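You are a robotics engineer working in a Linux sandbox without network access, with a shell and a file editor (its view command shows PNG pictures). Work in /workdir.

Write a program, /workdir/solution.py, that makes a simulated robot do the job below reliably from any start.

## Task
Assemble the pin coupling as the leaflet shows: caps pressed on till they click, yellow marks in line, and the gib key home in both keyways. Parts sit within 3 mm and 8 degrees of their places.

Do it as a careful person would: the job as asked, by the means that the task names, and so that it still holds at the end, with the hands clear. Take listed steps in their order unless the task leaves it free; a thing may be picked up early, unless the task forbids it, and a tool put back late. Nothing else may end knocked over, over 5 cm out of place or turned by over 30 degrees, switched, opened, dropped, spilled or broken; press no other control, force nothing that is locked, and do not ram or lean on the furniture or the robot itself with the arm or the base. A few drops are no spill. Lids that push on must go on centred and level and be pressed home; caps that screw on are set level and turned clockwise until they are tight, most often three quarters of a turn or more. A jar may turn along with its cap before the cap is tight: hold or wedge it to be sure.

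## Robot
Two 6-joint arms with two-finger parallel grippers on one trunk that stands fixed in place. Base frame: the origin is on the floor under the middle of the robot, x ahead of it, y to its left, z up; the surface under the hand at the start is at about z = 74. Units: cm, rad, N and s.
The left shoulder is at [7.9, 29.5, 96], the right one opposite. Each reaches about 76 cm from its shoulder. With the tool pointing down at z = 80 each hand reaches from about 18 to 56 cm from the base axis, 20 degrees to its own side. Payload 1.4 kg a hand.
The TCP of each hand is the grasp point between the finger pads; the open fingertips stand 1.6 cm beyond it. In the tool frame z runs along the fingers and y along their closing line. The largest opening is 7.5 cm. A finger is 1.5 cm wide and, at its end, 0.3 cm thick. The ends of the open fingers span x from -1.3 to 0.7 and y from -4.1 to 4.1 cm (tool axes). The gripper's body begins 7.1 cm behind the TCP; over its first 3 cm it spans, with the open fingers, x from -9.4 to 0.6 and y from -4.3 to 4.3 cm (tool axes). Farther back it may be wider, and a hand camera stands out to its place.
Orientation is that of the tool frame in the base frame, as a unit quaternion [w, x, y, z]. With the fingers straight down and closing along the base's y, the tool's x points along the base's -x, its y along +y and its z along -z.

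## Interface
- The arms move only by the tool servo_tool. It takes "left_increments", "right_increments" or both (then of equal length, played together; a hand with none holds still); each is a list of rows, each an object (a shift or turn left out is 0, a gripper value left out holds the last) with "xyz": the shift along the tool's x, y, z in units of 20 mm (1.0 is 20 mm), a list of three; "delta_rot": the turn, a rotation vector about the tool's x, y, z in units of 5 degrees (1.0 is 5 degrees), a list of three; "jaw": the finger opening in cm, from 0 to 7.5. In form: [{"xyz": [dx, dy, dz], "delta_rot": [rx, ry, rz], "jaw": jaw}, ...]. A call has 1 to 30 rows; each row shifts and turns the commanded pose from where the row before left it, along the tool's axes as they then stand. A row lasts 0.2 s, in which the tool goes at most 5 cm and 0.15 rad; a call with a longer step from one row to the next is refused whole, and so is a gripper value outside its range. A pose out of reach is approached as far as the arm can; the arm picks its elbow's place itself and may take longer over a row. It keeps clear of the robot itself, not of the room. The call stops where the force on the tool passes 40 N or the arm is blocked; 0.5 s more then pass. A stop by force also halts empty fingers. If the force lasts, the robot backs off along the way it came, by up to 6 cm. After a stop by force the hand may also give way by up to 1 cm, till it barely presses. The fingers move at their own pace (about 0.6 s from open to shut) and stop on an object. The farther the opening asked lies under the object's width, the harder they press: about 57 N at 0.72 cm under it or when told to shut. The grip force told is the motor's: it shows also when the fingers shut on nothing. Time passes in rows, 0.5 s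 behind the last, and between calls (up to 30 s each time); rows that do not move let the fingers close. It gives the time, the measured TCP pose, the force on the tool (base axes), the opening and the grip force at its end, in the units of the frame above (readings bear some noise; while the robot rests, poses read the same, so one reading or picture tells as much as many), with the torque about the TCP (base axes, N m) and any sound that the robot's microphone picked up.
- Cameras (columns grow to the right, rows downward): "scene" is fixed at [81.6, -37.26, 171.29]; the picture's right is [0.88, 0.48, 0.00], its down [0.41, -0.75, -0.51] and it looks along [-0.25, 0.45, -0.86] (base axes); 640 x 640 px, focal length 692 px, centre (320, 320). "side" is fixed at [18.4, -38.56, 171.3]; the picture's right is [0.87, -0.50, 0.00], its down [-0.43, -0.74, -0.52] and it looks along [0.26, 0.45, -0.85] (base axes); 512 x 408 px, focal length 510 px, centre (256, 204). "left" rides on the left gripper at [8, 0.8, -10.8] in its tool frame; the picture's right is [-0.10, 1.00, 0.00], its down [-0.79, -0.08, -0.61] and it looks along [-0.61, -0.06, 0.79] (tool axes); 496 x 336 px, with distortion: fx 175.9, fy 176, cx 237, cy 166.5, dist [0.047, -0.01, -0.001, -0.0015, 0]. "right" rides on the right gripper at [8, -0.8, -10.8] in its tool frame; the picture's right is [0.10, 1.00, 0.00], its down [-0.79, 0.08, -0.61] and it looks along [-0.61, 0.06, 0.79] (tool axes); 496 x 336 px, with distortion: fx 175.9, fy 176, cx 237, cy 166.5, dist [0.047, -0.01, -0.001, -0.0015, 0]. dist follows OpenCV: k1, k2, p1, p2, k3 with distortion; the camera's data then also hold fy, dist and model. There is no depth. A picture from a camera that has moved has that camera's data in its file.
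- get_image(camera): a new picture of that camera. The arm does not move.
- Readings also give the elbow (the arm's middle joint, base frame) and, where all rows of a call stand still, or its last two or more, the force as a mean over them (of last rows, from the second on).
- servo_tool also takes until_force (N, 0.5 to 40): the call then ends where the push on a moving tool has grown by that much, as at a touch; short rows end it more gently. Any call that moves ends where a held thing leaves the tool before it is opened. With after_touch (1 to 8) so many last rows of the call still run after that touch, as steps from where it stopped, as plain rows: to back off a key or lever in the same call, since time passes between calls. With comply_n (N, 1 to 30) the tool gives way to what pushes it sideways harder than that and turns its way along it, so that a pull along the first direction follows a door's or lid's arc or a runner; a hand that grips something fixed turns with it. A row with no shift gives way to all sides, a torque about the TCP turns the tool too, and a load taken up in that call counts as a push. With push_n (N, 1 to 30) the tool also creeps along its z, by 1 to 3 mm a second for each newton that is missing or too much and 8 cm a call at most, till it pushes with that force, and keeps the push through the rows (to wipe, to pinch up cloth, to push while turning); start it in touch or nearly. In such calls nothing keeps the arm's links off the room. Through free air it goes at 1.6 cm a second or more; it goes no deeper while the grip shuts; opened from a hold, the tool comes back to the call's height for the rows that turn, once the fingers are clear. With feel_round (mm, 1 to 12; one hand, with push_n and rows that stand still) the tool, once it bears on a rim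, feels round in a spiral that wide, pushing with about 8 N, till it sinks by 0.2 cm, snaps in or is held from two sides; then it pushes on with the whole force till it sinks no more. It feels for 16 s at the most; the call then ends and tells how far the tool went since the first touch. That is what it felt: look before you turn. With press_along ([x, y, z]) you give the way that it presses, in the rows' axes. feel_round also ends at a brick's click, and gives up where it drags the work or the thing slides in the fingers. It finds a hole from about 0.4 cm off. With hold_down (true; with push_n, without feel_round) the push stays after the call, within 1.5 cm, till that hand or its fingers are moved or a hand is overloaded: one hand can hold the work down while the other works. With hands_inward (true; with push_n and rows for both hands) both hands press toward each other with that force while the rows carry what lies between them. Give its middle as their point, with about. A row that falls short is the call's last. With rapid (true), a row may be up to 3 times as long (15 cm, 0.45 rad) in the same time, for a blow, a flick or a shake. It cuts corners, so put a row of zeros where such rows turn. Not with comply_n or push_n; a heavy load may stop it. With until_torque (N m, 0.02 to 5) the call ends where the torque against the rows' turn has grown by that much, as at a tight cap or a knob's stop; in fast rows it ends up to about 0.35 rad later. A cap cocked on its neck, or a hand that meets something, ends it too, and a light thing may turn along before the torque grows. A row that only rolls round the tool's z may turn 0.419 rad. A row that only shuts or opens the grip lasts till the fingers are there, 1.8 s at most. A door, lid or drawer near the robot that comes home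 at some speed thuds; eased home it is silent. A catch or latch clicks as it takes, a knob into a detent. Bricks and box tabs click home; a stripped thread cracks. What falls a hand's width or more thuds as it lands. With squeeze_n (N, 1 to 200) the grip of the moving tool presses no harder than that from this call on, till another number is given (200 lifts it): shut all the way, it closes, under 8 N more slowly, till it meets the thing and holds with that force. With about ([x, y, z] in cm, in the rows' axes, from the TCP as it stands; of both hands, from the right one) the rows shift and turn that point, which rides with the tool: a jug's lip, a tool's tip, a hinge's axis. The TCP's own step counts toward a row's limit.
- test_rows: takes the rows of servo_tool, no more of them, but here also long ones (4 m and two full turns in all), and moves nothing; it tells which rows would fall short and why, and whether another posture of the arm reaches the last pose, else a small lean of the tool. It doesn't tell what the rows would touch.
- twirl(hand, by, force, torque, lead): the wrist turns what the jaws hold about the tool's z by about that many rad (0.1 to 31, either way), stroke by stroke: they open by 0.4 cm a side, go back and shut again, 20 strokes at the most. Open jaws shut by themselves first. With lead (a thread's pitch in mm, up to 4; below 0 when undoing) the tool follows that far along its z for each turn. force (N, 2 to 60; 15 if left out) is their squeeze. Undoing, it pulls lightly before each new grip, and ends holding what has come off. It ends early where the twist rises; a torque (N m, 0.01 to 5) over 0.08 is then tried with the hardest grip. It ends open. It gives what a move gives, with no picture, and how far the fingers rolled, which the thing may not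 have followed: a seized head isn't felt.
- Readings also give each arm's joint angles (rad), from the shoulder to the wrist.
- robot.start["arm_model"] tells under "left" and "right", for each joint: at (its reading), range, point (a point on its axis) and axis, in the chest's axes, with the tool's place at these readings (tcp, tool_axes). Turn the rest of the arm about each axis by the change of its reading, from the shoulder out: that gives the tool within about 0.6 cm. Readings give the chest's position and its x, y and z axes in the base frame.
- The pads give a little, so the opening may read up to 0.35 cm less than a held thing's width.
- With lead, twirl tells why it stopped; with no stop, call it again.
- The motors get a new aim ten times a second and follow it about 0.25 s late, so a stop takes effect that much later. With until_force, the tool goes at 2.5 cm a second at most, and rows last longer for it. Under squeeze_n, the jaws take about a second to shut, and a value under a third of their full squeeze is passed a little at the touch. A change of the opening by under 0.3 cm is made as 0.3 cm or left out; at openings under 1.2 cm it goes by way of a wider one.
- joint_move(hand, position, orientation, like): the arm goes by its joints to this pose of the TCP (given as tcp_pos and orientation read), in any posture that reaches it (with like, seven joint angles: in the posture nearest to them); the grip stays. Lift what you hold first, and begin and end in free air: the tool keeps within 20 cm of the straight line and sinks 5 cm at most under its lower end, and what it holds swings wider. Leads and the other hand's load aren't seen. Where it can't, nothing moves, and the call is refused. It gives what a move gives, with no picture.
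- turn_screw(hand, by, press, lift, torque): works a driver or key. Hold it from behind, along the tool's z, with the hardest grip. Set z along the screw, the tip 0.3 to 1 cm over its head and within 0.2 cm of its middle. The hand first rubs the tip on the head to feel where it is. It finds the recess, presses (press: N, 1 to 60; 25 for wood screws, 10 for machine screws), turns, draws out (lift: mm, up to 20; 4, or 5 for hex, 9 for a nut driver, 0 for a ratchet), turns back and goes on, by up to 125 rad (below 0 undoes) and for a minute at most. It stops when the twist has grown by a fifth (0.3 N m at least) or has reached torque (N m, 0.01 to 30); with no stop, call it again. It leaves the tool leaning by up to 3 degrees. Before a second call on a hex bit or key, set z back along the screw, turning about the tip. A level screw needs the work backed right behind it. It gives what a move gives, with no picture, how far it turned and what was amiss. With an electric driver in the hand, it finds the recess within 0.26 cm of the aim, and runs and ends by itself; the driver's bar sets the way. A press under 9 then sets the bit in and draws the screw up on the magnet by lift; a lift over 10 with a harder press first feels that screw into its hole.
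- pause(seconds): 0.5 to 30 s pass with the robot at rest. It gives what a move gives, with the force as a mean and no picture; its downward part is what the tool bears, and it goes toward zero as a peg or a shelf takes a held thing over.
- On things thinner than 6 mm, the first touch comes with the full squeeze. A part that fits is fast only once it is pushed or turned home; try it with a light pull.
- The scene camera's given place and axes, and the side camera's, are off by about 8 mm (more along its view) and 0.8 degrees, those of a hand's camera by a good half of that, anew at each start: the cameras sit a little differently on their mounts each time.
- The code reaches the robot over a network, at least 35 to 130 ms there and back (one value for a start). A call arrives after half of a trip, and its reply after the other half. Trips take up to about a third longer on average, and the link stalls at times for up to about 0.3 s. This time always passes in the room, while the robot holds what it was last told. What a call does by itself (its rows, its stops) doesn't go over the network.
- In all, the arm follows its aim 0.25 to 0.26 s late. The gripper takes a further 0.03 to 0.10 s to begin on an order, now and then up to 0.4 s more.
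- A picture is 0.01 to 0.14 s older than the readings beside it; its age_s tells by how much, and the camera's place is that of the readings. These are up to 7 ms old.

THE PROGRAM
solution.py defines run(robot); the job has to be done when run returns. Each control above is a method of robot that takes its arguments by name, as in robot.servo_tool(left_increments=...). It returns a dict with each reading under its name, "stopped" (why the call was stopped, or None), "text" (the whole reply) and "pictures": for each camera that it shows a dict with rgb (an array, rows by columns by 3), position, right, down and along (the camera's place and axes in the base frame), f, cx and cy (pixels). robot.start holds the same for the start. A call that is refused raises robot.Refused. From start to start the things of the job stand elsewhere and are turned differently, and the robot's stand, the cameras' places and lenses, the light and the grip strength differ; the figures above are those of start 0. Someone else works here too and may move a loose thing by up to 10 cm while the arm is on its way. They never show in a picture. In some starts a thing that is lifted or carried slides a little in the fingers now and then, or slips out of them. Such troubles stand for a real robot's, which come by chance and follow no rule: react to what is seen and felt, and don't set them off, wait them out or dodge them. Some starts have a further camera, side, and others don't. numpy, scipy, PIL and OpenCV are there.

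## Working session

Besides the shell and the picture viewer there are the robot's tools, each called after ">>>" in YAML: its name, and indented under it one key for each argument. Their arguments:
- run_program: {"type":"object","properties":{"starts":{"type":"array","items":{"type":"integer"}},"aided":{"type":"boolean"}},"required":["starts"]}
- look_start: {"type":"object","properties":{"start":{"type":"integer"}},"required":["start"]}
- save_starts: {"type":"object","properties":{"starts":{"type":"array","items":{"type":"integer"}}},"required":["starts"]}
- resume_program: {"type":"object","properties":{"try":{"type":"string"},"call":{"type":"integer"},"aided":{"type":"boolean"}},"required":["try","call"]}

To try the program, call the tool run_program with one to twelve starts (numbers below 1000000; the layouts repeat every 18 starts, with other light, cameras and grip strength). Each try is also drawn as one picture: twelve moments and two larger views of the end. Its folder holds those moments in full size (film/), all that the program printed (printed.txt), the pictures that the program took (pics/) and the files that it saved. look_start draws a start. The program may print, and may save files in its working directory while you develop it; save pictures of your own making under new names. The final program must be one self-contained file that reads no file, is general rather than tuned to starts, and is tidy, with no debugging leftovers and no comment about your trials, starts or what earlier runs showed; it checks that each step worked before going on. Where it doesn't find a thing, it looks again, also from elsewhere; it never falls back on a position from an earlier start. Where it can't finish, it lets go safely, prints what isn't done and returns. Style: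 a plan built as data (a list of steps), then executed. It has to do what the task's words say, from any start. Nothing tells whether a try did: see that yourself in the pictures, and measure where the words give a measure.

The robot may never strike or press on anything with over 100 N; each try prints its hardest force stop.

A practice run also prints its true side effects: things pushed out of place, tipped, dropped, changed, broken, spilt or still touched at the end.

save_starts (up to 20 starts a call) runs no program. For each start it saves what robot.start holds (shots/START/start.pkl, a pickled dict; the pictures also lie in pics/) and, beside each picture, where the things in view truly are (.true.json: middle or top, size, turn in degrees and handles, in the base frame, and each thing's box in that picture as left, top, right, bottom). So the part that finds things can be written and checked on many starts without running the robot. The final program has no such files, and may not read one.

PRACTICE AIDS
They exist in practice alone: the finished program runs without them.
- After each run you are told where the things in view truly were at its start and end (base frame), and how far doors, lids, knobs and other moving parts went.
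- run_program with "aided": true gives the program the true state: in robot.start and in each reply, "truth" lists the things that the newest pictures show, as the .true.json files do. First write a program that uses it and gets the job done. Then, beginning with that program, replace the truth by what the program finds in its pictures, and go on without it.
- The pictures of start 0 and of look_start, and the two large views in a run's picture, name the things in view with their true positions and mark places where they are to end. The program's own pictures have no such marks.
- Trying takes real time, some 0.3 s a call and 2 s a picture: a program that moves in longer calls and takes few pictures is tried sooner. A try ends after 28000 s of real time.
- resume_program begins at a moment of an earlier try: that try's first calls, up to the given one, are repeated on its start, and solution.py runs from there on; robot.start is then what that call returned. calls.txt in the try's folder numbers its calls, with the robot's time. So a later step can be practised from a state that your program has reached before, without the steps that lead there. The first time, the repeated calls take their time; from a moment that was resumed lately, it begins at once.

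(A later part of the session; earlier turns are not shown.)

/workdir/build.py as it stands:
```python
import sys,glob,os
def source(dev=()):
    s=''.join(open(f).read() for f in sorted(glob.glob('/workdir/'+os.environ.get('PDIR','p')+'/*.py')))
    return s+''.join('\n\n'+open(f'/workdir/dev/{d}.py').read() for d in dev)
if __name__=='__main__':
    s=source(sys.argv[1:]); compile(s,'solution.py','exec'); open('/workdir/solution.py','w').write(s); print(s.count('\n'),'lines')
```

```bash
cd /workdir && cat p/40_parts.py p/70_scene.py
```

```text
# ---------------------------------------------------------------- the things of the job
# Each has z along its axis and its origin under its foot. Marks lie toward +x, keyways toward +y.

TABLE = 74.0
PLATE_TOP, FLANGE_TOP, HUB_TOP = 0.8, 5.2, 3.4
PIN_PLACES = [(3.4 * math.cos(a), 3.4 * math.sin(a)) for a in np.radians([45, 135, 225, 315])]
RACK_PITCH = (-7.2, -2.4, 2.4, 7.2)


def marked(shape, start, z):
    return shape.path((4.8, 0.3, z), (start, 0.3, z), (start, -0.3, z), (4.8, -0.3, z))


def lower_half():
    holes = [Drum(0.53, FLANGE_TOP - 1.6, 9, at) for at in PIN_PLACES] + [Drum(1.03, FLANGE_TOP - 1, 9)]
    shape = Shape(Drum(3, PLATE_TOP, FLANGE_TOP - 1)).box((-6, 6), (-6, 6), (0, PLATE_TOP))
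    shape.drum(4.9, FLANGE_TOP - 1.8, FLANGE_TOP, (0, 0.03), holes=holes).mouth(1.0, FLANGE_TOP, bevel=0.06)
    for at in PIN_PLACES:
        shape.mouth(0.5, FLANGE_TOP, at, bevel=0.06)
        shape.solids.append(Drum(0.7, PLATE_TOP, PLATE_TOP + 0.5, 4.8 * np.sign(at)))
    return marked(shape, 3.52, FLANGE_TOP)


def upper_half():
    shape = Shape().drum(4.9, 0, 1.4, (0.05, 0.05), holes=[Drum(1.15, -1, 3, at) for at in PIN_PLACES])
    shape.drum(1.9, 1.4, HUB_TOP, (0, 0.05), holes=[Drum(1.02, 1, 4), block((-0.33, 0.33), (0, 1.36), (1, 4))])
    for at in PIN_PLACES:
        shape.mouth(1.15, 1.4, at).mouth(1.15, 0, at, up=-1)
    shape.mouth(1.02, HUB_TOP, notch=0.36)
    shape.path((0.34, 1.02, HUB_TOP), (0.34, 1.36, HUB_TOP), (-0.34, 1.36, HUB_TOP), (-0.34, 1.02, HUB_TOP))
    return marked(shape, 3.0, 1.4)


def shaft():
    shape = Shape().drum(1.0, 0, 6.2, (0.08, 0.08), holes=[block((-0.33, 0.33), (0.68, 2), (-1, 7))], notch=0.33)
    return with_keyway(shape)


def with_keyway(shape):
    return shape.path((0.33, 0.94, 0), (0.33, 0.94, 6.2), (0.33, 0.68, 6.2),
                      (-0.33, 0.68, 6.2), (-0.33, 0.94, 6.2), (-0.33, 0.94, 0))


def gib_key():
    shape = Shape(block((-0.3, 0.3), (-0.3, 0.3), (0, 2.6)), block((-0.3, 0.3), (-0.3, 1.1), (2.5, 3.9)),
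                  contrast=0.85, inner=0.25)
    profile = [(-0.3, 0), (0.3, 0), (0.3, 2.5), (1.1, 2.5), (1.1, 3.9), (-0.3, 3.9), (-0.3, 0)]
    for x in (-0.3, 0.3):
        shape.path(*[(x, y, z) for y, z in profile])
    for y, z in profile[1:]:
        shape.path((-0.3, y, z), (0.3, y, z))
    return shape


def pin():
    shape = Shape(contrast=0.78).drum(0.5, 0, 1.35, (0.12, 0)).drum(0.8, 1.35, 1.8, (0.03, 0.04))
    return shape.drum(0.5, 1.8, 3.8, (0, 0.04)).drum(0.3, 3.8, 4.5, (0, 0.04))


def centring_piece():
    return Shape().drum(1.0, 0, 0.6, (0.1, 0)).drum(1.6, 0.6, 1.6, (0.05, 0.05)).drum(1.0, 1.6, 2.2, (0, 0.1))


def ring(height, bore, bevel, fuzz):
    shape = Shape(fuzz=fuzz).drum(1.1, 0, height, (bevel, bevel), holes=[Drum(bore, -1, 3)])
    return shape.mouth(bore, height).mouth(bore, 0, up=-1)


def cap():
    return Shape().drum(0.79, 0, 1.1, (0.05, 0.1)).mouth(0.33, 0, up=-1)


def rack(length, width, height, holes=(), pegs=()):
    shape = Shape().box((-length / 2, length / 2), (-width / 2, width / 2), (0, height))
    for x, r in holes:
        shape.mouth(r, height, (x, 0), bevel=0)
    shape.solids += [Drum(0.78, height, 2.0, (x, 0)) for x in pegs]
    return shape


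def leaflet():
    panel = [(0, -21.2, 0), (0, 21.2, 0), (15.5, 21.2, 26.1), (15.5, -21.2, 26.1)]
    return Shape(Hull(panel + [(19.3, -21.2, 0), (19.3, 21.2, 0)])).path(*panel, panel[0])


@dataclass(eq=False)
class Hold:
    """A way to have a part between the pads."""
    width: float
    pinch: tuple             # the point between the pads
    rise: float              # how high that is over the fingertips
    headings: tuple = (0,)   # of the fingers, in degrees, when the part stands
    cost: float = 0.0
    endwise: bool = False    # the pads are on its two ends


@dataclass(eq=False)
class Kind:
    name: str
    shape: Shape
    colour: str
    count: int = 1
    rests: tuple = (0,)      # the tilts, in degrees, at which it can rest on a table
    rolls: tuple = (0,)      # and the turns about its own axis with which it can lie
    keyed: bool = False      # its turn about its own axis matters
    two_way: bool = False    # either end may be up
    slant: float = 0.0       # degrees from which it falls back to stand; such a part is stood up before it is fitted
    mark: tuple = None       # where its yellow mark is
    ends: tuple = ()         # z and the way that it faces for ends that differ by a dark hole alone, and which has it
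    sockets: tuple = ()      # x, z, depth, and by how many degrees each thing that can stand there leans
    holds: tuple = ()
    squeeze: float = 200
    give: float = 0.37       # by how much the fingers may shut under its width
    mass: float = 0.0
    wobble: float = 0.3      # by how many degrees it can lean in its seat
    also: tuple = ()         # other colours that show on it

    @property
    def shows(self):
        return {self.colour, *self.also, *["dull"] * (self.colour in ("grey", "dark"))}


BASE = Kind("lower half", lower_half(), "grey", keyed=True, mark=(4.2, 0, FLANGE_TOP), also=("dark",))
LEAFLET = Kind("leaflet", leaflet(), "grey", keyed=True, also=("dark", "red", "tan", "yellow"))
PIN_RACK = Kind("pin rack", rack(19.0, 4.6, 2.0, [(x, 0.54) for x in RACK_PITCH]), "tan", keyed=True,
                sockets=tuple((x, 0.6, 1.4, {"pin": 0, "gib key": 18}) for x in RACK_PITCH))
WASHER_RACK = Kind("washer rack", rack(18.8, 4.4, 1.17, pegs=RACK_PITCH), "tan", keyed=True,
                   sockets=tuple((x, 2.0, 0.5, {"washer": 0}) for x in RACK_PITCH))
KEY_RACK = Kind("key rack", rack(19.0, 5.0, 2.0, [(-6.4, 1.04), (0, 1.04), (6.4, 0.46)]), "tan", keyed=True,
                sockets=((6.4, 0.6, 1.4, {"gib key": 0}),))
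CENTRING = Kind("centring piece", centring_piece(), "tan", rests=(0, 43, 90), two_way=True, slant=15,
                holds=(Hold(3.2, (0, 0, 1.33), 0.38), Hold(2.0, (0, 0, 1.98), 0.25, cost=3.0)))
PIN = Kind("pin", pin(), "grey", 4, rests=(0, 98.5), wobble=1.2,
           holds=(Hold(1.0, (0, 0, 2.8), 0.65), Hold(1.0, (0, 0, 3.35), 0.5, cost=1.5),
                  Hold(1.0, (0, 0, 0.6), 0.5, (), cost=3.0), Hold(4.5, (0, 0, 2.25), 0.5, (), cost=5.0, endwise=True)))
WASHER = Kind("washer", ring(0.4, 0.53, 0.04, 0.15), "yellow", 4, two_way=True, also=("tan",),
              holds=(Hold(2.2, (0, 0, 0.2), 0.45), Hold(2.2, (0, 0, 0.3), 0.16, cost=2.0)))
BUFFER = Kind("buffer", ring(1.6, 0.51, 0.14, 0.5), "dark", 4, rests=(0, 90), two_way=True, slant=29,
              holds=(Hold(2.2, (0, 0, 0.9), 0.55), Hold(1.6, (0, 0, 0.8), 0.7, (), cost=3.0, endwise=True)), squeeze=40, give=0.7)
CAP = Kind("cap", cap(), "red", 4, rests=(0, 90, 180), slant=29, ends=((0, -1, True), (1.1, 1, False)),
           holds=(Hold(1.6, (0, 0, 0.65), 0.42), Hold(1.1, (0, 0, 0.55), 0.6, (), cost=3.0, endwise=True)), squeeze=35)
UPPER = Kind("upper half", upper_half(), "grey", keyed=True, mark=(3.9, 0, 1.4), mass=0.6, also=("dark", "tan", "yellow"),
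             holds=(Hold(3.8, (0, 0, 2.4), 0.65, tuple(range(0, 360, 15))),))
SHAFT = Kind("shaft", shaft(), "grey", rests=(0, 90), keyed=True, two_way=True, mass=0.15,
             holds=(Hold(2.0, (0, 0, 4.6), 0.7, tuple(a for a in range(0, 360, 15) if 20 < a % 180 < 160)),
                    Hold(2.0, (0, 0, 3.1), 0.7, (), cost=2.0), Hold(6.2, (0, 0, 3.1), 0.7, (), cost=4.0, endwise=True)))
KEY = Kind("gib key", gib_key(), "dull", rests=(90,), rolls=(0, 90, 180), keyed=True, also=("dark", "grey"),
           holds=(Hold(0.6, (0, 0.95, 3.3), 0.5, (90, 270)), Hold(0.6, (0, 0.4, 3.3), 0.55, (90, 270)),
                  Hold(1.4, (0, 0.4, 3.2), 0.4, (), cost=0.5), Hold(0.6, (0, 0, 1.2), 0.4, (), cost=3.0),
                  Hold(3.9, (0, 0, 1.95), 0.4, (), cost=4.0, endwise=True)))
KEYWAY, PLAIN_SHAFT = with_keyway(Shape(*SHAFT.shape.solids)), Shape().drum(1.0, 0, 6.2, (0.08, 0.08))
RACKS = (PIN_RACK, WASHER_RACK, KEY_RACK)
FIXTURES = (BASE, *RACKS)
PARTS = (UPPER, SHAFT, CENTRING, PIN, BUFFER, CAP, WASHER, KEY)


# ---------------------------------------------------------------- the gripper, in the tool frame

PAD_NEAR, PAD_FAR, PAD_END, PAD_FLARE = 0.65, -0.45, 1.6, 0.92
FINGER = ((PAD_END, -0.03, 0.28), (-1.11, 0.1, 0.77), (-4.9, 0.28, 2.35), (-7.1, 0.28, 2.35))  # z, inner y, outer y
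HAND_BODY = (block((-9.4, 0.6), (-4.3, 4.3), (-10.8, -6.6)), block((-8.2, -0.6), (-3.8, 3.8), (-21, -10.8)))
HAND_CAMERA = (block((-1, 8), (-1.4, 1.4), (-12.6, -11.2)),
               Hull([(x, y, z) for y in (-2.4, 2.4) for x, z in ((8.4, -10.2), (10, -12), (8.4, -13.4), (6.8, -11.6))]))


def pad_far_edge(z):
    return PAD_FAR - PAD_FLARE * (PAD_END - z)


def finger_solids(sign, width):
    def section(z, inner, outer):
        return [(x, sign * (width / 2 + y), z) for x in (PAD_NEAR, pad_far_edge(z)) for y in (inner, outer)]
    return [Hull(section(*a) + section(*b)) for a, b in zip(FINGER, FINGER[1:])]


@lru_cache(maxsize=200)
def gripper(width):
    """Fingers and body at an opening, with the finger edges that the hand's own camera sees."""
    shape = Shape(*finger_solids(1, width), *finger_solids(-1, width), *HAND_BODY, slack=0.05)
    for sign in (1, -1):
        shape.path(*[(PAD_NEAR, sign * (width / 2 + y), z) for z, y in [(PAD_END, 0.05)] + [(f[0], f[2]) for f in FINGER[:3]]])
        shape.path(*[(pad_far_edge(z), sign * (width / 2 + y), z) for z, y, _ in FINGER[:2]])
    return shape


@lru_cache(maxsize=1)
def hand_skin():
    """Points on the shut hand: each with the side that it moves to on opening and the room that it needs."""
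    rows = []
    for sign in (1, -1):
        for solid, step in zip(finger_solids(sign, 0), (0.3, 0.6, 0.9)):
            p = skin_of(solid, step)
            rows.append(np.c_[p, np.full(len(p), sign), 0.12 + 0.06 * (PAD_END - p[:, 2])])
    for solid, step in zip(HAND_BODY + HAND_CAMERA, (1.0, 2.0, 0.8, 0.8)):
        p = skin_of(solid, step)
        rows.append(np.c_[p, np.zeros(len(p)), np.full(len(p), 0.7)])
    return np.vstack(rows)


# ---------------------------------------------------------------- the scene

FAIR_RATE, GOOD_RATE, FINGER_RATE, MOST_SURPRISE = 0.23, 0.35, 0.6, 30
POOR_MERIT, DOUBTFUL_MERIT, LEAST_MERIT, GOOD_MERIT = 0.6, 0.75, 0.9, 1.0
CLEAR_MERIT, FAIR_MERIT, SURE_MERIT = 1.15, 1.25, 1.7


class Scene:
    """The things and the hands, kept up to date from pictures."""

    def __init__(self, robot):
        self.robot, self.belief, self.things, self.table_colours = robot, Belief(), [], {}
        self.ends = (-56.0, 56.0)     # how far the table is known to go to the right and to the left
        self.edge = np.float32([(15, -70), (90, -70), (90, 70), (15, 70)])
        self.bare = np.zeros((0, 3))  # points at which the table's top was seen
        self.lost = []                # and near which parts went missing
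        self.upset = False            # whether any has so far
        self.empty = []               # points at which a close look showed no part
        self.shunned = []             # hands and tool poses with which the present step went wrong
        self.begun = []               # kinds and seats: where that step may have left a part
        self.hands = {name: Hand(self.belief, name, robot.start) for name in SIDES}
        self.cameras = {name: hand.camera for name, hand in self.hands.items()}
        for name, picture in robot.start["pictures"].items():
            if name not in self.cameras:
                axes = Rotation.from_matrix(np.c_[picture["right"], picture["down"], picture["along"]])
                self.cameras[name] = Frame(self.belief, pose(picture["position"], axes.as_matrix()),
                                           spread_of(0.7, 0.7, 1.3, 0.7, 0.7, 0.7))

    def all(self, *kinds):
        return [thing for thing in self.things if thing.kind in kinds]

    def doubts(self, thing):
        """How many reasons there are not to count on a thing."""
        troubles = sum(norm(T[:3, 3] - thing.middle) < 3 for _, T in self.shunned) * (thing.state == "loose")
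        return 0 if thing.state in ("held", "seated") else troubles + (not thing.is_sure)

    def lacks(self, kinds):
        return [kind for kind in kinds if sum(not self.doubts(thing) for thing in self.all(kind)) < kind.count]

    def add(self, kind, local, spread, parent=None):
        self.things.append(Thing(self.belief, kind, local, spread, parent))
        return self.things[-1]

    def on(self, thing):
        return [other for other in self.things if other.parent is thing]

    def forget(self, thing):
        for other in self.on(thing):
            other.attach(None)
        self.things.remove(thing)
        self.belief.drop(thing)

    def weed(self):
        """Forgets what is in doubt of the kinds of which enough are known."""
        for thing in [thing for thing in self.things if thing.state == "loose" and not thing.is_sure and not self.lacks([thing.kind])]:
            self.forget(thing)

    def racks_under(self, thing):
        return [rack for rack in self.all(*RACKS) if rack.kind.shape.distance(carry(inv(rack.T), [thing.T[:3, 3]]))[0] < 0.5]

    def lose(self, thing):
        """Forgets a part that isn't where it was, with the rack that it stood in and all that is on that."""
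        racks = set(self.racks_under(thing))
        self.lost.append(np.r_[thing.middle[:2], TABLE + 1])
        self.upset = True
        for other in [other for other in self.things if other is thing or racks & set(self.racks_under(other))]:
            self.forget(other)

    def failures(self, hand, T):
        """How often the present step has gone wrong with a hand about a pose."""
        return sum(math.exp(-norm((T - there)[:3, 3] / 4) ** 2 - norm((T - there)[:3, :3] / 0.5) ** 2)
                   for who, there in self.shunned if who is hand)

    def inland(self, point):
        """How far a point is within the table's edge."""
        return cv2.pointPolygonTest(self.edge, point[:2].tolist(), True)

    def ground_at(self, point):
        """The height of the large things' top at a point."""
        heights = [TABLE]
        for thing in self.all(UPPER, *FIXTURES):
            over = carry(inv(thing.T), [[*point[:2], TABLE + 50]])
            for solid in thing.kind.shape.solids:
                near, far = solid.span(over, -Z[None], 0)
                heights += [TABLE + 50 - near[0]] * bool(far[0] > near[0])
        return max(heights)

    def grounds(self, view, uv, height):
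        """The heights of the surfaces on which a thing may stand whose middle, that high over them, shows there."""
        levels = TABLE + np.array([0, PLATE_TOP, 1.17, 1.4, 2.0, FLANGE_TOP, FLANGE_TOP + 2.4])
        return [z for z in levels if any(abs(self.ground_at(p) - z) < 0.11 for p in view.on_plane(uv + disc(3, 3), z + height))]

    def placed(self, but=None):
        return [(thing.kind.shape, thing.T) for thing in self.things if thing is not but]

    def picture(self, camera, picture=None, keep=False):
        """Takes a picture. One to keep gets a frame of its own, which stays when the hand moves on."""
        frame = self.cameras[camera]
        view = View(picture or self.robot.get_image(camera=camera)["pictures"][camera], frame.copy() if keep else frame)
        shapes = [(hand.shape, hand.T) for hand in self.hands.values()]
        shapes += [(arm_shape(hand.side, hand.true_q), pose()) for name, hand in self.hands.items() if name != camera]
        view.robot = [(shape, inv(view.frame.T) @ T) for shape, T in shapes]
        view.balance(view.paint(shapes + self.placed(), 4), self.table_colours.setdefault(camera, []))
        return view

    def blockers(self, view, shape, T, but=None):
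        return view.before(shape, T, self.placed(but) + view.robot_shapes())

    def sight(self, view, thing, spread=None):
        """Fits a thing in a picture, within its doubt or a smaller spread, and learns from the fit if it is sound."""
        shape, A = thing.kind.shape, thing.rates_from(view.frame)
        fit = view.fit(shape, thing.T, A @ self.belief.P @ A.T if spread is None else spread, self.blockers(view, shape, thing.T, thing))
        if fit and fit.rate > (GOOD_RATE if fit.loose else FAIR_RATE) and fit.surprise < MOST_SURPRISE:
            self.belief.absorb(A, fit.H, fit.g)
            view.seen[thing] = fit
        return view.seen.get(thing)

    def sight_fingers(self, view, hand):
        """Learns where a hand's camera sits from its fingers, which at first may be well nearer or farther than told."""
        A = hand.rates_from(view.frame)
        starts = [shifted(hand.T, far * view.frame.T[:3, 2]) for far in ([0] if hand.finger_looks else np.arange(-2.4, 2, 0.6))]
        fits = [(view.fit(hand.shape, T, A @ self.belief.P @ A.T, []), T) for T in starts]
        rate, fit, T = max([(fit.rate, fit, T) for fit, T in fits if fit], key=first, default=(0, None, None))
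        if rate > FINGER_RATE:
            self.belief.absorb(A, fit.H, fit.g + fit.H @ twist_of(inv(hand.T) @ T))
            hand.finger_looks += 1

    def mind_slide(self, view, hand):
        """Lets the held part slide up or down in the fingers if the hand's picture fits that clearly better."""
        thing, shape, slide = hand.held, hand.held.kind.shape, level_spread(hand.held.T, 0.05, 0.5, 0.5, 0.4)
        blockers, spread = self.blockers(view, shape, thing.T, thing), thing.doubt(view.frame)
        stayed, slid = (view.fit(shape, thing.T, spread + more, blockers) for more in (0, slide))
        if stayed and slid and slid.rate > max(GOOD_RATE, stayed.rate + 0.15):
            thing.loosen(slide)
            hand.allow_slip(0.05, 1, 0.1)
            return True
        return False

    def near(self, point, reach):
        return [thing for thing in self.things if thing.kind.holds and norm(thing.middle - point) < reach]

    def look(self, camera, *wanted, keep=False):
        """Takes a picture and learns from the large things in it and from the wanted ones."""
        view, hand = self.picture(camera, keep=keep), self.hands.get(camera)
        if hand and not hand.held and hand.width > 1.2 and hand.finger_looks < 16:
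            self.sight_fingers(view, hand)
        if hand and hand.held:
            self.mind_slide(view, hand)
        for thing in dict.fromkeys(self.all(BASE) + self.all(UPPER, *FIXTURES) + list(wanted)):
            if view.shows(view.pixels(carry(thing.T, thing.kind.shape.corners))).any():
                self.sight(view, thing)
        return view
```

```bash
cd /workdir && cat p/72_search.py
```

```text
# ---------------------------------------------------------------- finding things

NOTHING = 0.0, None, None, None
SNUG = spread_of(0.1, 0.1, 0.1, 1, 1, 1)
LEAST_FILL = 0.2
CLOSE_WORTH = 1.5     # of closeness against merit, in telling one pose of a part from another
TURNS = np.radians(np.arange(0, 360, 4))
GRID = np.stack(np.meshgrid(np.arange(10, 110), np.arange(-90, 90), TABLE, indexing="ij"), -1)[:, :, 0]


def best_match(plan, inner, outer, yaws):
    """How well and where on a map of the GRID one box stands out from a larger one; each has a middle x and half sizes."""
    x, y = np.mgrid[-30:31, -30:31].astype(np.float32)
    found = []
    for yaw in np.radians(yaws):
        u, v = x * math.cos(yaw) + y * math.sin(yaw), y * math.cos(yaw) - x * math.sin(yaw)
        under, around = (ramp(length - abs(u - at), -0.5, 0.5) * ramp(width - abs(v), -0.5, 0.5) for at, length, width in (inner, outer))
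        around -= under
        match = cv2.filter2D(plan, -1, under / under.sum() - around / around.sum(), borderType=cv2.BORDER_CONSTANT)
        found.append((match.max(), pose(GRID[np.unravel_index(match.argmax(), match.shape)], turn(yaw * Z))))
    return max(found, key=first)


def resting(kind, middle, ground, *angles):
    """The pose of a thing on the ground with its middle over a point, at a roll, tilt and yaw in degrees."""
    R = Rotation.from_euler("zyz", angles, degrees=True).as_matrix()
    return pose(np.r_[(middle - R @ kind.shape.middle)[:2], ground - (kind.shape.corners @ R[2]).min()], R)


def is_upright(T):
    return T[2, 2] > math.cos(rad(28))


def lies_flat(kind, T):
    return min(abs(deg(angle_between(T[:3, 2], Z)) - abs(tilt)) for tilt in kind.rests) < 0.6


def rarity(kind, T):
    """The merit by which a pose has to be better than an upright one to be taken instead."""
    return 0.06 * (T[2, 2] < 0.99) + 0.1 * (not lies_flat(kind, T))


@dataclass(eq=False)
class Seat:
    """A place for a part: a pose in a parent frame."""
    parent: Frame
    local: np.ndarray
    rims: tuple = ()       # how high over its place the part is at each rim that it passes on its way in
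    bite: float = 0.0      # and when it has caught, so that it may be pressed
    force: float = 0.0     # with which it has to be pressed home
    clicks: bool = False
    lean: float = 0.0      # by which the part has room to lean in it

    @property
    def T(self):
        return self.parent.T @ self.local if self.parent else self.local

    @property
    def depth(self):
        return max(self.rims, default=0.0)

    def over(self, height):
        return self.T @ pose(height * Z) if self.rims else shifted(self.T, height * Z)

    def turned(self, angle):
        return replace(self, local=self.local @ spun(angle))

    def leant(self, share=1.0):
        """The place of a part that leans back by a share of its room. Leaning forward, the key is hard to grip."""
        pivot = pose(self.depth / 2 * Z)
        return replace(self, local=self.local @ pivot @ pose(R=turn(share * self.lean * X)) @ inv(pivot))

    def leanings(self):
        return [self.leant(share) for share in ((1, 0, -1) if self.lean else (0,))]

    def heights(self):
        """The places of a part that has stuck on its way in."""
        return [replace(self, local=self.local @ pose(height * Z), rims=(max(self.depth - height, 0.0),))
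                for height in np.arange(0.4, self.depth + 0.1, 0.2)]


def sockets_for(scene, kind, but=None):
    """The free places in the racks where such a part can stand."""
    seats = [Seat(rack, pose((x, 0, z)), (depth,), depth - 0.3, lean=rad(leans[kind.name]))
             for rack in scene.all(*RACKS) for x, z, depth, leans in rack.kind.sockets if kind.name in leans]
    return [seat for seat in seats if set(scene.near(carry(seat.T, kind.shape.middle), 1.5)) <= {but}]


def keyway_scores(view, shaft, blockers):
    """For each of the TURNS of a shaft that was fitted in a picture, how much of its keyway then shows."""
    T = view.shown(view.seen[shaft])
    T = T @ spun(-azimuth(T[:3, 0]))
    plain, scores = view.outline(PLAIN_SHAFT, T, blockers, 0.7), np.zeros(len(TURNS))
    top = plain.points[:, 2] > 6.1
    for i, angle in enumerate(TURNS if top.sum() >= 8 else ()):
        line = view.outline(KEYWAY, T @ spun(angle), blockers, 0.8)
        if len(line.uv):
            own = ((cdist(line.uv, plain.uv) > 1.5) | (abs(line.normals @ plain.normals.T) < 0.8)).all(1)
            scores[i] = 0.8 * (view.support(line) - 0.25) @ (own * np.where(line.points[:, 2] > 6.19, 1, 0.1))
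        rim, gap = view.support(plain)[top], unit(plain.points[top, :2]) @ spun(angle)[:2, 1] > 0.955
        scores[i] += 0.7 * (rim.mean() - rim[gap]).sum()
    return scores


class Volume:
    """The space round a point over some ground: how surely pictures show a part's colour there, and the room that it has."""

    def __init__(self, search, kind, point, ground):
        self.kind, self.point, self.ground, self.step = kind, point, ground, 0.07 * (1 + kind.shape.radius)
        self.corner = np.r_[point[:2] - 22 * self.step, ground - 0.3]
        grid = self.corner + self.step * np.moveaxis(np.mgrid[:45, :45, :24], 0, -1)
        self.votes = search.votes(kind, grid.reshape(-1, 45, 3)).reshape(grid.shape[:3])
        self.gaps = search.gaps(grid.reshape(-1, 3)).reshape(grid.shape[:3])
        self.points = np.vstack([kind.shape.skin, kind.shape.core[:len(kind.shape.skin)]]) - kind.shape.middle

    def fill(self, middles, turns, leaning=False):
        """How well the part fills what the pictures show, up to 1, for some places of its middle and turns."""
        at = np.moveaxis(middles[:, None] + self.points @ turns.transpose(0, 2, 1) - self.corner, -1, 0) / self.step
        gap = map_coordinates(self.gaps, at, order=1, cval=4).min(1)
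        return map_coordinates(self.votes, at, order=1, cval=-1).mean(1) - np.maximum(-0.1 - gap, 0) - leaning * np.maximum(gap, 0)

    def placed(self, rows):
        """The middles and turns for rows of x, y, roll, tilt and yaw."""
        turns = Rotation.from_euler("zyz", rows[:, 2:], degrees=True).as_matrix()
        return np.c_[rows[:, :2], self.ground + ((self.kind.shape.middle - self.kind.shape.corners) @ turns[:, 2].T).max(0)], turns

    def climb(self, start, spread, tries):
        """The row about a start that fills best."""
        rng, fine = np.random.default_rng(0), np.minimum(spread, (0.5, 0.5, 0, 12, 25))
        rows = start + rng.normal(size=(tries, 5)) * spread
        for share in (0.6, 0.35, 0.2, 0.1, 0):
            best = rows[np.argsort(-self.fill(*self.placed(rows), spread[3] > 0))[:12]]
            rows = np.vstack([best, np.repeat(best, 12, 0) + share * fine * rng.normal(size=(144, 5))])
        return best[0]

    def poses(self):
        """The best poses for each way to rest or to lean, with either end ahead."""
        kind, wide = self.kind, 0.4 * self.kind.shape.radius + 0.2
        for roll, tilt, leaning in product(kind.rolls, kind.rests, (0, 1) if self.gaps[11:-11, 11:-11, 3:].min() < 0.5 else (0,)):
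            rows = [self.climb(np.r_[self.point[:2], roll, tilt, 0], (wide, wide, 0, 20 * leaning, 180 * bool(tilt % 180 or leaning)), 1200)]
            if tilt % 180 and not kind.two_way:
                other_end = np.r_[rows[0][:3], 180 - rows[0][3] if leaning else tilt, rows[0][4] + 180]
                rows.append(self.climb(other_end, (0.4, 0.4, 0, 8 * leaning, 8), 200))
            for middle, R in zip(*self.placed(np.array(rows))):
                yield pose(middle - R @ kind.shape.middle, R)


class Search:
    """Finds what is missing from the scene in some pictures. A thing that is in question counts as missing."""

    def __init__(self, scene, views, in_question=None):
        self.scene, self.views, self.thing, self.masks = scene, views, in_question, {}

    @property
    def known(self):
        return [thing for thing in self.scene.things if thing is not self.thing]

    def blockers(self, view, kind, T):
        return self.scene.blockers(view, kind.shape, T, self.thing)

    def gaps(self, points):
        """How far each of some points is from the known things."""
        middle = points.mean(0)
        reach = norm(points - middle, axis=1).max() + 4
        return np.min([np.full(len(points), 4.0)] + [thing.kind.shape.distance(carry(inv(thing.T), points))
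                      for thing in self.known if norm(thing.middle - middle) < thing.kind.shape.radius + reach], axis=0)

    def can_rest(self, kind, T):
        """Whether such a thing at T is on the table, keeps out of the known things, and has one to lean on if it leans."""
        gap = self.gaps(carry(T, kind.shape.core)).min()
        return self.scene.inland(carry(T, kind.shape.middle)) > 1 and -0.3 < gap < (math.inf if lies_flat(kind, T) else 0.9)

    def cover(self, view, things, robot=False):
        """The mask of some things, and of the robot."""
        key = view, robot, self.scene.belief.stamp, *things
        if key not in self.masks:
            placed = [(thing.kind.shape, thing.T) for thing in things] + view.robot_shapes() * robot
            self.masks = dict(list(self.masks.items())[-60:] + [(key, view.paint(placed, 2) * np.int16(ONE))])
        return self.masks[key]

    def unexplained(self, view, uv):
        """How surely some pixels show something that isn't known yet."""
        return view.read(view.colours["any"], uv) * (1 - view.read(self.cover(view, self.scene.things, True), uv))

    def alike(self, view, kind):
        """The mask of the known things on which a kind's colour shows."""
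        return self.cover(view, [thing for thing in self.known if kind.colour in thing.kind.shows])

    def votes(self, kind, points):
        """How surely the nearest pictures show an unknown thing of a kind's colour at some rows of points, from -1 to 1."""
        middle, votes = points.mean((0, 1)), np.zeros(points.shape[:2])
        views = sorted((view for view in self.views if view.shows(view.pixels(middle))), key=lambda view: -view.scale(middle))[:6]
        for view in views:
            uv, reach = view.pixels(points), norm(points - middle, axis=2).max()
            vote = (2 * view.read(view.colours[kind.colour], uv) - 1) * (1 - view.read(self.alike(view, kind), uv)) * view.shows(uv)
            behind = view.read(self.cover(view, self.known, True), uv) * vote != 0
            vote[behind] *= view.sees(points[behind], [(shape, T) for shape, T in self.scene.placed(self.thing) + view.robot_shapes()
                                                       if shape.may_hide(T, view.eye, middle, reach)])
            votes += vote * view.scale(middle) / sum(view.scale(middle) for view in views)
        return votes

    def spots(self, view, colour, covers, thinnest, thickest):
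        """The middles of patches of a colour, beside some things, whose half widths lie in a range."""
        mask = (view.colours[colour] - self.cover(view, covers, True) > ONE / 2).astype(np.uint8)
        _, labels, stats, _ = cv2.connectedComponentsWithStats(1 - mask, connectivity=4)
        depth = cv2.distanceTransform(mask | (stats[labels, 4] < 300), cv2.DIST_L2, 5)
        depth = cv2.GaussianBlur(depth, (0, 0), 0.8)
        uv = np.argwhere((depth >= cv2.dilate(depth, np.ones((7, 7)))) & (depth > 1))[:, ::-1]
        found, around = [], np.linspace(0, 2 * math.pi, 24, endpoint=False)
        for u, v in sorted(uv, key=lambda at: -depth[at[1], at[0]]):
            p = view.on_plane((u, v), TABLE + 1)[0]
            half = depth[v, u] / view.scale(p)
            rim = (u, v) + (2 * depth[v, u] + 3) * np.c_[np.cos(around), np.sin(around)]
            if (self.scene.inland(p) > 0 and thinnest < half < thickest
                    and view.read(view.colours[colour], rim).min() < 0.3
                    and all(math.hypot(u - a, v - b) > 2.5 * depth[b, a] for a, b in found)):
                found.append((u, v))
                yield np.array([u, v], float), half

    def merit(self, view, kind, T, fit=None):
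        """How well a picture bears out such a thing at T, from about 0 to 2, and how much that counts."""
        shape, shown = kind.shape, view.shown(fit) if fit else T
        blockers = self.blockers(view, kind, T)
        line = view.outline(shape, T, blockers, 2.0, shown)
        core = view.pixels(carry(shown, shape.core[view.sees(carry(T, shape.core), blockers)]))
        if len(line.uv) < 8 or len(core) < 15:
            return 0.0, 0.0
        share = {name: view.read(colour, core).mean() for name, colour in view.colours.items()}
        fill = ramp(max(share["any"], share["dull"] * (kind is KEY)), 0.1, 0.7) * ramp(share[kind.colour], 0.05, 0.35)
        hull = cv2.convexHull(view.pixels(carry(shown, shape.corners)).astype(np.float32))[:, 0]
        rim = np.vstack([hull + s * (np.roll(hull, 1, 0) - hull) for s in (0.17, 0.5, 0.83)])
        lengths = np.tile(norm(np.roll(hull, 1, 0) - hull, axis=1), 3)
        out = np.tile(unit(hull - np.roll(hull, 1, 0))[:, ::-1] * (1, -1), (3, 1))
        halo = self.unexplained(view, rim + 3 * out) @ lengths / lengths.sum()
        if kind.colour == "grey":
            warmth, around = (view.read(view.colours["warmth"], uv) for uv in (core, rim + 4 * out))
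            warmer = ramp(np.median(warmth) - max(np.percentile(around, 35), -0.04), 0.04, 0.13)
            fill = max(fill, warmer * ramp(share["any"] - share["grey"], 0.5, 0.1)) * ramp(3 * share["red"] + share["tan"], 0.7, 0.3)
        edges = min(view.agreement(line, blur=0.6) / shape.contrast, 1.05)
        merit = edges + fill * (1 - view.read(self.alike(view, kind), core).mean() * ramp(edges, 0.42, 0.2)) - halo
        if kind.mark and view.sees(carry(T, [kind.mark]), blockers)[0]:
            merit += 0.5 * (view.read(view.colours["tan"], view.pixels(carry(shown, kind.mark) + np.c_[disc(0.3, 0.3), np.zeros(5)])).max() - 1)
        for z, up, holed in kind.ends:
            face = np.vstack([0.55 * unit(disc(1.5, 1)[[0, 1, 2, 3, 5, 6, 7, 8]]), disc(0.25, 0.125)]) @ np.eye(2, 3) + z * Z
            wide = up * unit(carry(inv(shown), view.eye) - z * Z)[2] * view.scale(T[:3, 3])
            if wide > 2 and view.sees(carry(T, face), blockers).all():
                ring, middle = np.split(view.read(view.tones, view.pixels(carry(shown, face)))[:, 0], [8])
                merit -= 0.55 * ramp(wide, 2, 4.5) * abs(ramp(1 - middle.min() / np.median(ring), 0.18, 0.42) - holed)
        return merit, line.share * len(core) / len(shape.core) * min(view.scale(T[:3, 3]) / 6, 2) ** 2

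    def joint_merit(self, kind, T):
        """The mean merit of a pose in all pictures."""
        merits = []
        for view in self.views:
            line = view.outline(kind.shape, T, self.blockers(view, kind, T), 2.5)
            at = view.sweep(T, line, spread_of(0.12, 0.12, 0.12, 0, 0, 0))[0] if len(line.uv) >= 8 else None
            merits.append((0.0, 0.0) if at is None else self.merit(view, kind, at))
        merits, weights = np.array(merits).T
        return merits @ weights / (weights.sum() + 0.03)

    def fitted(self, kind, T, spread, source=None):
        """The mean merit and closeness of a thing fitted near T in each picture, and its pose in the best picture with
        that picture. If T was found in one of them, the other cameras may be off from that one."""
        found = [(0.03, 0.0, 0.0, T, None)]
        for view in self.views:
            apart = 2 * spread_in(inv(T) @ source.frame.T, source.frame.doubt(view.frame)) if source else 0
            fit = view.fit(kind.shape, T, spread + apart, self.blockers(view, kind, T))
            if fit:
                merit, weight = self.merit(view, kind, fit.T, fit)
                found.append((weight, merit, view.closeness(fit.line), fit.T, view))
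        weights, merits, closeness = np.array([entry[:3] for entry in found]).T
        return merits @ weights / weights.sum(), closeness @ weights / weights.sum(), *found[np.argmax(weights * merits)][3:]

    def guesses(self, view, kind, uv, tilt, roll=0):
        """The poses of such a thing, resting at a tilt and roll, whose edges suit a spot best."""
        ranked, height = [], carry(resting(kind, np.zeros(3), 0, roll, tilt, 0), kind.shape.middle)[2]
        for ground in self.scene.grounds(view, uv, height) if kind.holds else [TABLE]:
            for yaw in range(0, 360, 10 if kind.mark else 20) if tilt % 180 or kind.mark else [0]:
                T = resting(kind, view.on_plane(uv, ground + height)[0], ground, roll, tilt, yaw)
                line = view.outline(kind.shape, T, self.blockers(view, kind, T), 3.0)
                if len(line.uv) >= 6:
                    T, score = view.sweep(T, line, level_spread(T, 0.25 * kind.shape.radius + 0.2, 0))
                    ranked.append((score * line.share ** 0.3, T))
        fits = [view.fit(kind.shape, T, level_spread(T, 0.4, 6), self.blockers(view, kind, T))
                for _, T in sorted(ranked, key=first)[-8 if kind.mark else -3:]]
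        rated = [(self.merit(view, kind, fit.T, fit)[0], fit.T) for fit in fits if fit and self.can_rest(kind, fit.T)]
        return [T for merit, T in rated if merit > max([DOUBTFUL_MERIT] + [other - 0.2 for other, _ in rated])]

    def standing(self, view, kind, uv):
        """The upright pose for a spot that all pictures bear out best: their merit, the kind, the pose and the picture."""
        return max([(self.fitted(kind, T, SNUG, view)[0], kind, T, view) for T in self.guesses(view, kind, uv, 0)],
                   key=first, default=NOTHING)

    def anyhow(self, view, kind, uv, rivals):
        """A list of the same for a part that may also lie or lean, with some rival poses and their pictures."""
        rays = {ground: np.array([view.on_plane(uv + disc(2, 2), ground + height) for height in (0.2, 0.5, 0.9, 1.4)])
                for ground in self.scene.grounds(view, uv, 0.6)}
        volumes = [Volume(self, kind, ray.mean((0, 1)), ground) for ground, ray in rays.items() if np.max(self.votes(kind, ray)) > LEAST_FILL]

        def fill(T):
            return max(volume.fill(carry(T, [kind.shape.middle]), T[None, :3, :3])[0] for volume in volumes)

        poses = [T for volume in volumes for T in volume.poses() if self.can_rest(kind, T) and fill(T) > LEAST_FILL]
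        if not poses:
            return []
        fullest = max(poses, key=fill)
        middle, sources = carry(fullest, kind.shape.middle), sorted(self.views, key=lambda other: -self.merit(other, kind, fullest)[1])[:3]
        poses = [(T, sources[0]) for T in poses] + [(T, source) for source, tilt, roll in product(sources, kind.rests, kind.rolls) if tilt
                                                    for T in self.guesses(source, kind, source.pixels(middle), tilt, roll)]
        poses = rivals + [entry for entry in poses if fill(entry[0]) > fill(fullest) - 0.2]
        merits, closeness = np.array([self.fitted(kind, T, SNUG, source)[:2] for T, source in poses]).T
        merits += CLOSE_WORTH * closeness + [min(fill(T) - fill(fullest), 0) - rarity(kind, T) for T, _ in poses]
        return [(merit - CLOSE_WORTH * closeness[merits.argmax()], kind, *entry) for merit, entry in zip(merits, poses)]

    def centred(self, kind, point):
        """The middle of what shows a kind's colour round a point."""
        offsets = disc(2.4, 0.2) @ np.eye(2, 3)
        weights = (np.maximum(self.votes(kind, point + offsets[None])[0], 0) + 1e-3) * np.exp(-(offsets ** 2).sum(1) / 3)
        return point + weights @ offsets / weights.sum()

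    def explain(self, view, uv, kinds):
        """Adds the thing that accounts best for a spot, if one does, and returns it. Unless that is sure, more is tried."""
        uprights = [kind for kind in kinds if 0 in kind.rests]
        best = merit, kind, T, _ = max([NOTHING] + [self.standing(view, kind, uv) for kind in uprights], key=first)
        if DOUBTFUL_MERIT < merit < SURE_MERIT:
            for other in sorted((other for other in self.views if other is not view), key=lambda other: self.merit(other, kind, T)[1])[-2:]:
                best = max([best] + [self.standing(other, each, other.pixels(carry(T, kind.shape.middle))) for each in uprights], key=first)
        unsure = best[0] < SURE_MERIT or best[1] is CENTRING or self.scene.upset
        found = [entry for kind in kinds if unsure and not kind.mark for entry in self.anyhow(view, kind, uv, [best[2:]] * (kind is best[1]))]
        merit, kind, T, view = max(found + [best] * all(entry[1] is not best[1] for entry in found), key=first)
        if kind and merit > (LEAST_MERIT if is_upright(T) else DOUBTFUL_MERIT) and all(norm(carry(T, kind.shape.middle) - point) > 1.5 for point in self.scene.empty):
            thing = self.admit(kind, T, level_spread(T, 1.5, 6, *(() if lies_flat(kind, T) else (7, 0.25))), merit, view)
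            thing.checked = not self.scene.upset and all(entry[2][2, 2] > 0.99 for entry in found if entry[0] > merit - 0.2)
            return thing
        return None

    def admit(self, kind, T, spread, merit, source=None):
        """Adds a thing. One that lies is held to where it was found, since its highlights would draw a loose fit aside."""
        thing = self.scene.add(kind, T, spread)
        thing.merit = merit
        if not is_upright(T):
            found = level_spread(T, 1 / source.scale(thing.middle), 3, 2, 0.12)
            self.scene.belief.absorb(thing.rates_from(source.frame), np.linalg.inv(found), np.zeros(6))
        for view in sorted(self.views, key=lambda other: other is not source):
            self.scene.sight(view, thing, level_spread(T, 0.1, 6) if view is source else None)
        return thing

    def find(self, kinds, thinnest, thickest, colour="any"):
        """Looks for some kinds of things on the table or, by their colour, also on other things."""
        for view in self.views if self.scene.lacks(kinds) else ():
            def covers():
                return [thing for thing in self.scene.things if colour in ("any", *thing.kind.shows)]

            for uv, half in list(self.spots(view, colour, covers(), thinnest, thickest)):
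                if self.scene.lacks(kinds) and view.read(self.cover(view, covers(), True), uv + disc(4, 1)).mean() < 0.8:
                    patch = uv + disc(math.ceil(half * view.scale(view.on_plane(uv, TABLE)[0])), 1)
                    self.explain(view, uv, [kind for kind in kinds if view.read(view.colours[kind.colour], patch).mean() > 0.25])

    def find_table(self):
        """Finds the table's ends, and the leaflet as the place of its size where no picture shows the table."""
        bare = np.zeros(GRID.shape[:2], np.float32)
        for view in self.views:
            uv = view.pixels(GRID)
            bare = np.maximum(bare, view.shows(uv) * (1 - view.read(view.colours["any"], uv)))
        top = cv2.morphologyEx(np.uint8(bare > 0.8), cv2.MORPH_OPEN, np.ones((3, 3))) > 0
        wide = GRID[0, top.sum(0) > 12, 1]
        self.scene.ends, self.scene.bare = (wide.min() + 1, wide.max() - 1), GRID[bare > 0.8]
        self.scene.edge = cv2.convexHull(np.float32(GRID[top][:, :2]))
        match, T = best_match(-bare, (6, 6, 21.2), (4.5, 7.5, 24), range(-99, 100, 3))
        if match > 0.5:
            self.admit(LEAFLET, T, level_spread(T, 1.5, 2), SURE_MERIT)

    def wood_map(self):
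        """For each point of the GRID, how surely the pictures show unknown wood just over it, from -1 to 1."""
        votes, weights = 0.0, 1.0
        for view in self.views:
            uv = view.pixels(GRID + 1.1 * Z)
            free = view.shows(uv) * (1 - view.read(self.cover(view, self.scene.things, True), uv))
            weight = free * (view.f[0] / norm(GRID - view.eye, axis=-1)) ** 2
            votes, weights = votes + weight * (2 * view.read(view.colours["tan"], uv) - 1), weights + weight
        return (votes / weights).astype(np.float32)

    def find_racks(self):
        """Finds where the missing racks stand, and then which is which."""
        kinds, places = self.scene.lacks(RACKS), []
        for rack in self.scene.all(*kinds):
            self.scene.forget(rack)
        plan = self.wood_map()
        for _ in kinds:
            match, T = best_match(plan, (0, 9.5, 2.4), (0, 12.5, 4.0), range(0, 180, 3))
            plan[(abs(carry(inv(T), GRID)[..., :2]) < (10.5, 3.2)).all(-1)] = 0
            places += [T] * bool(match > 0.6)
        fits = [{kind: max((self.fitted(kind, T @ V, level_spread(T, 0.6, 3)) for V in (pose(), spun(math.pi))), key=first) for kind in kinds}
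                for T in places]
        order = max(permutations(kinds, len(places)), key=lambda order: sum(fit[kind][0] for fit, kind in zip(fits, order)))
        for fit, kind in zip(fits, order):
            merit, _, T, view = fit[kind]
            if merit > GOOD_MERIT:
                self.admit(kind, T, level_spread(T, 0.6, 2), merit, view)

    def best_of(self, kind, places):
        return max([(self.joint_merit(kind, place.T), place) for place in places], key=first, default=(0.0, None))

    def find_at(self, kind, choices):
        """Looks for parts of a kind, for one in each of some lists of places."""
        for merit, place in sorted((self.best_of(kind, places) for places in choices), key=first, reverse=True):
            spread = (0.25, 12, 2 + deg(place.lean) / 6, 0.03) if kind is KEY else (0.25, 3, 0.15, 0.03)
            if merit > DOUBTFUL_MERIT and self.scene.lacks([kind]):
                merit, _, T, view = self.fitted(kind, place.T, level_spread(place.T, *spread))
                if merit > GOOD_MERIT:
                    thing = self.admit(kind, T, level_spread(T, *spread), merit, view)
                    thing.depth, thing.checked = place.depth, True

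    def find_in_racks(self, kind):
        sockets = [socket for socket in sockets_for(self.scene, kind) if not socket.lean or self.joint_merit(kind, socket.T) > 0.35]
        turns = TURNS[::4] if kind.keyed else [0]
        self.find_at(kind, [[place for angle in turns for place in socket.turned(angle).leanings()] for socket in sockets])

    def worth(self):
        """The mean merit in the pictures of the thing in question, and how much that counts."""
        thing = self.thing
        merits, weights = np.array([self.merit(view, thing.kind, thing.T, view.seen.get(thing)) for view in self.views]).T
        return merits @ weights / (weights.sum() + 1e-6), weights.sum()

    def review(self, things):
        """Forgets those of some things that the pictures show not to be there."""
        for thing in things:
            merit, weight = Search(self.scene, self.views, thing).worth()
            if weight > 0.3 and merit < POOR_MERIT:
                self.scene.forget(thing)
            elif weight > 0.3:
                thing.merit = merit

    def find_all(self):
        self.review([thing for thing in self.scene.things if thing.state == "loose" or thing.kind in RACKS])
        for kind, seat in self.scene.begun:
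            if self.scene.lacks([kind]) and not set(self.scene.near(carry(seat.T, kind.shape.middle), 2.5)) & set(self.scene.all(kind)):
                self.find_at(kind, [[seat] + seat.heights()])
        self.find([BASE, UPPER], 2, 9)
        if not self.scene.all(LEAFLET):
            self.find_table()
        self.find_racks()
        for kind in self.scene.lacks(PARTS):
            self.find_in_racks(kind)
        self.find([SHAFT, CENTRING, PIN, BUFFER, CAP, *self.scene.lacks([WASHER, KEY])], 0.2, 2)
        for kind in PARTS[1:]:
            self.find([kind], 0.25, 2, kind.colour)
        self.review([thing for thing in self.scene.things if thing.state == "loose" and not thing.is_sure])
        self.scene.weed()
```

```bash
cd /workdir && cat t107.py t98.py t97.py; cat off.py | head -70
```

```text
from off import *
run,a,b,cam=sys.argv[1],int(sys.argv[2]),int(sys.argv[3]),sys.argv[4]
rec=load('runs/'+run)
for s in snaps('runs/'+run):
    if a<=s['n']<=b and s['camera']==cam:
        h=s['hands'][cam]; p=s['picture']; C=pose(p['position'],np.c_[p['right'],p['down'],p['along']]); d=twist_of(inv(C)@s['T'])
        print(s['n'],'q',h['q'],'dq',np.degrees(h['true_q']-h['q']).round(1),'cam-told',d[:3].round(1),np.degrees(d[3:]).round(1),'fits',sum(bool(t['fit']) for t in s['things']),'age',p.get('age_s'))
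from off import *
for spec in sys.argv[1:]:
    run,a,b=spec.split(':'); rec=load('runs/016_start'+run)
    for i in range(int(a),int(b)):
        name,kw,r=rec[i]
        if name=='servo_tool':
            h='left' if 'left_increments' in kw else 'right'
            print(run,i,len(kw[h+'_increments']),{k:v for k,v in kw.items() if 'incr' not in k},kw[h+'_increments'][0].get('jaw'),np.round(r[h+'_tcp_pos'],2),r[h+'_grip_width'],r[h+'_ft_force'],str(r['stopped'])[:40])
"condensed story of the lay exercises of a kind"
import sys,re,lg
kind=sys.argv[1]
for s in sys.argv[2:]:
    on=False; out=[]
    for l in lg.lines('runs/'+(s if '_' in s else '016_start'+s)):
        m=re.match(r"\[(\d+) (\w+)(.*)",l)
        if not m: continue
        n,w,rest=m.groups()
        if w=='LAY': on=rest.strip().startswith(kind)
        if w=='STEP': on=rest.strip().startswith(kind)
        if not on: continue
        f=lambda p:(re.search(p,rest) or [0,''])[1]
        if w=='LAY': out.append(f"\n  {n} LAY az {f(r'axis .*? (-?[0-9.]+)]')}")
        elif w=='STEP': out.append(f"STEP")
        elif w=='PICK': out.append(f"{n}:pick{'L' if 'lying' in rest else ''}({f(r'(left|right)')[0]} t{f(r'tilt (-?[0-9]+)')} o{f(r'open ([0-9.]+)')})")
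        elif w=='PUT': out.append('put'+('T' if 'None' in rest else 'R' if 'rack' in rest else ''))
        elif w=='watch': out.append(f"t{f(r'tilt (-?[0-9]+)')}")
        elif w=='TROUBLE': out.append(f"{n}!"+rest.strip().replace('the ','').replace(kind,'')[:22].strip())
        elif w in('FAILED','LAYFAIL','AGAIN','SLIP','NOLAY'): out.append(w)
        elif w=='INSPECTED': out.append('I'+(f"({f(r'axis.*?, .*?, (-?[0-9.]+) ?]')},{f(r'[]][)], ([0-9.]+), [[]')})" if 'None' not in rest[:6] else '-'))
        elif w=='insert' and 'False {' in rest: out.append('nocatch')
        elif w=='STOP' and 'passed' in rest: out.append(f'{n}:40N')
    print(s,' '.join(out))
import sys,pickle,json,time
sys.path.insert(0,'/workdir')
from build import source
from tools import sheet
exec(compile(source(),'solution.py','exec'))
open('/workdir/v/solution.py','w').write(source())
np.set_printoptions(precision=2,suppress=True,linewidth=200)
def draw(view,placed,S=2,box=None,flip=False,blockers=None,colour=(0,255,0)):
    im=(255*(view.rgb/255.)**0.7).astype(np.uint8)
    x0,y0,x1,y1=box or (0,0,*view.size)
    x0,y0=max(int(x0),0),max(int(y0),0)
    im=np.ascontiguousarray(im[y0:int(y1),x0:int(x1)])
    if S>20: S=S/max(im.shape[:2])
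    im=cv2.resize(im,None,fx=S,fy=S,interpolation=cv2.INTER_CUBIC)
    for sh,T in placed:
        if not(sh.rims or sh.lines): continue
        l=view.outline(sh,T,view.before(sh,T,[x for x in (blockers or placed) if x[0] is not sh or not np.allclose(x[1],T)]),max(1.0,5/S))
        for u in l.uv: cv2.circle(im,tuple((((u-[x0,y0]+0.5)*S-0.5)*16).astype(int).tolist()),10,colour,-1,cv2.LINE_AA,4)
    return im[::-1,::-1] if flip else im
def around(view,p,r):
    u=view.pixels(np.array(p,float)); k=view.scale(np.array(p,float))*r
    return (u[0]-k,u[1]-k,u[0]+k,u[1]+k)
class R: pass
NAMES={'drive pin':PIN,'brass pin washer':WASHER,'rubber buffer':BUFFER,'keywayed shaft':SHAFT,'gib key':KEY,'centring piece':CENTRING,'upper coupling half':UPPER}
def truth_of(i):
    out=[]
    for c in ('scene','side','left','right'):
        try: T=json.load(open(f'/workdir/shots/{i}/pics/000_{c}.true.json'))['things']
        except FileNotFoundError: continue
        for t in T:
            if not any(o['name']==t['name'] and o['centre']==t['centre'] for o in out): out.append(t)
    return out
def report(S,truth):
    txt=[];worst=0
    pairs=[(min(S.all(NAMES.get(t['name'],CAP)),key=lambda x:norm(x.middle-t['centre'])).middle,t['centre']) for t in truth if S.all(NAMES.get(t['name'],CAP))]
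    pairs=np.array([p for p in pairs if norm(p[0]-p[1])<3]); M=np.eye(4)
    if len(pairs)>2:
        for _ in range(3):
            a,b=pairs[:,0,:2],pairs[:,1,:2]; w=1/(0.1+norm(carry(M,pairs[:,0])[:,:2]-b,axis=1)**2); ca,cb=w@a/w.sum(),w@b/w.sum()
            an=math.atan2(w@((a-ca)[:,0]*(b-cb)[:,1]-(a-ca)[:,1]*(b-cb)[:,0]),w@((a-ca)*(b-cb)).sum(1))
            M=pose(np.r_[cb,0])@pose(R=turn(an*Z))@pose(-np.r_[ca,0])
    truth=[{**t,'centre':carry(inv(M),t['centre']).round(2),'yaw':t['yaw']-deg(azimuth(M[:3,0]))} for t in truth]
    for t in truth:
        k=NAMES.get(t['name'],CAP); c=[x for x in S.all(k)]
        if not c: txt.append(f"no {k.name}"); continue
        x=min(c,key=lambda x:norm(x.middle-t['centre'])); d=norm(x.middle-t['centre']); tilt=deg(angle_between(x.T[:3,2],Z))
        if d>1.2: txt.append(f"miss {k.name} {t['centre']} tilt {t['tilt']}"); continue
        worst=max(worst,d)
        if abs(tilt-t['tilt'])>8 and not(k.two_way and abs(180-tilt-t['tilt'])<8): txt.append(f"tilt {k.name} {tilt:.0f} vs {t['tilt']}")
        if k in(UPPER,KEY) or (k is SHAFT and x.turn_known):
            e=deg(wrap(azimuth(x.T[:3,1])-rad(t['yaw'])))
            if abs(e)>4: txt.append(f"yaw {k.name} {e:.0f}")
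    lack={k.name:k.count-len(S.all(k)) for k in FIXTURES+PARTS+(LEAFLET,) if len(S.all(k))!=k.count}
    return f"worst {worst:.2f} lack {lack} {txt} low {[(t.kind.name,round(float(t.merit),2)) for t in S.things if t.merit<1.3]}"
def load(path):
    out=[]
    with open(path+'/rec.pkl','rb') as f:
        while True:
            try: name,kw,r=pickle.load(f)
            except (EOFError,pickle.UnpicklingError): return out
            out.append((name,kw,r))
def unpack(r):
    r=dict(r)
    if r.get('pictures'): r['pictures']={c:{**p,'rgb':cv2.imdecode(p['rgb'],cv2.IMREAD_COLOR)} for c,p in r['pictures'].items()}
    return r
class Fake:
    "kinematic stand-in: rows are followed exactly; pictures are the start's"
    class Refused(Exception): pass
    def __init__(s,start):
        s.start=start; s.r={k:v for k,v in start.items() if k!='pictures'}; s.T={}
```

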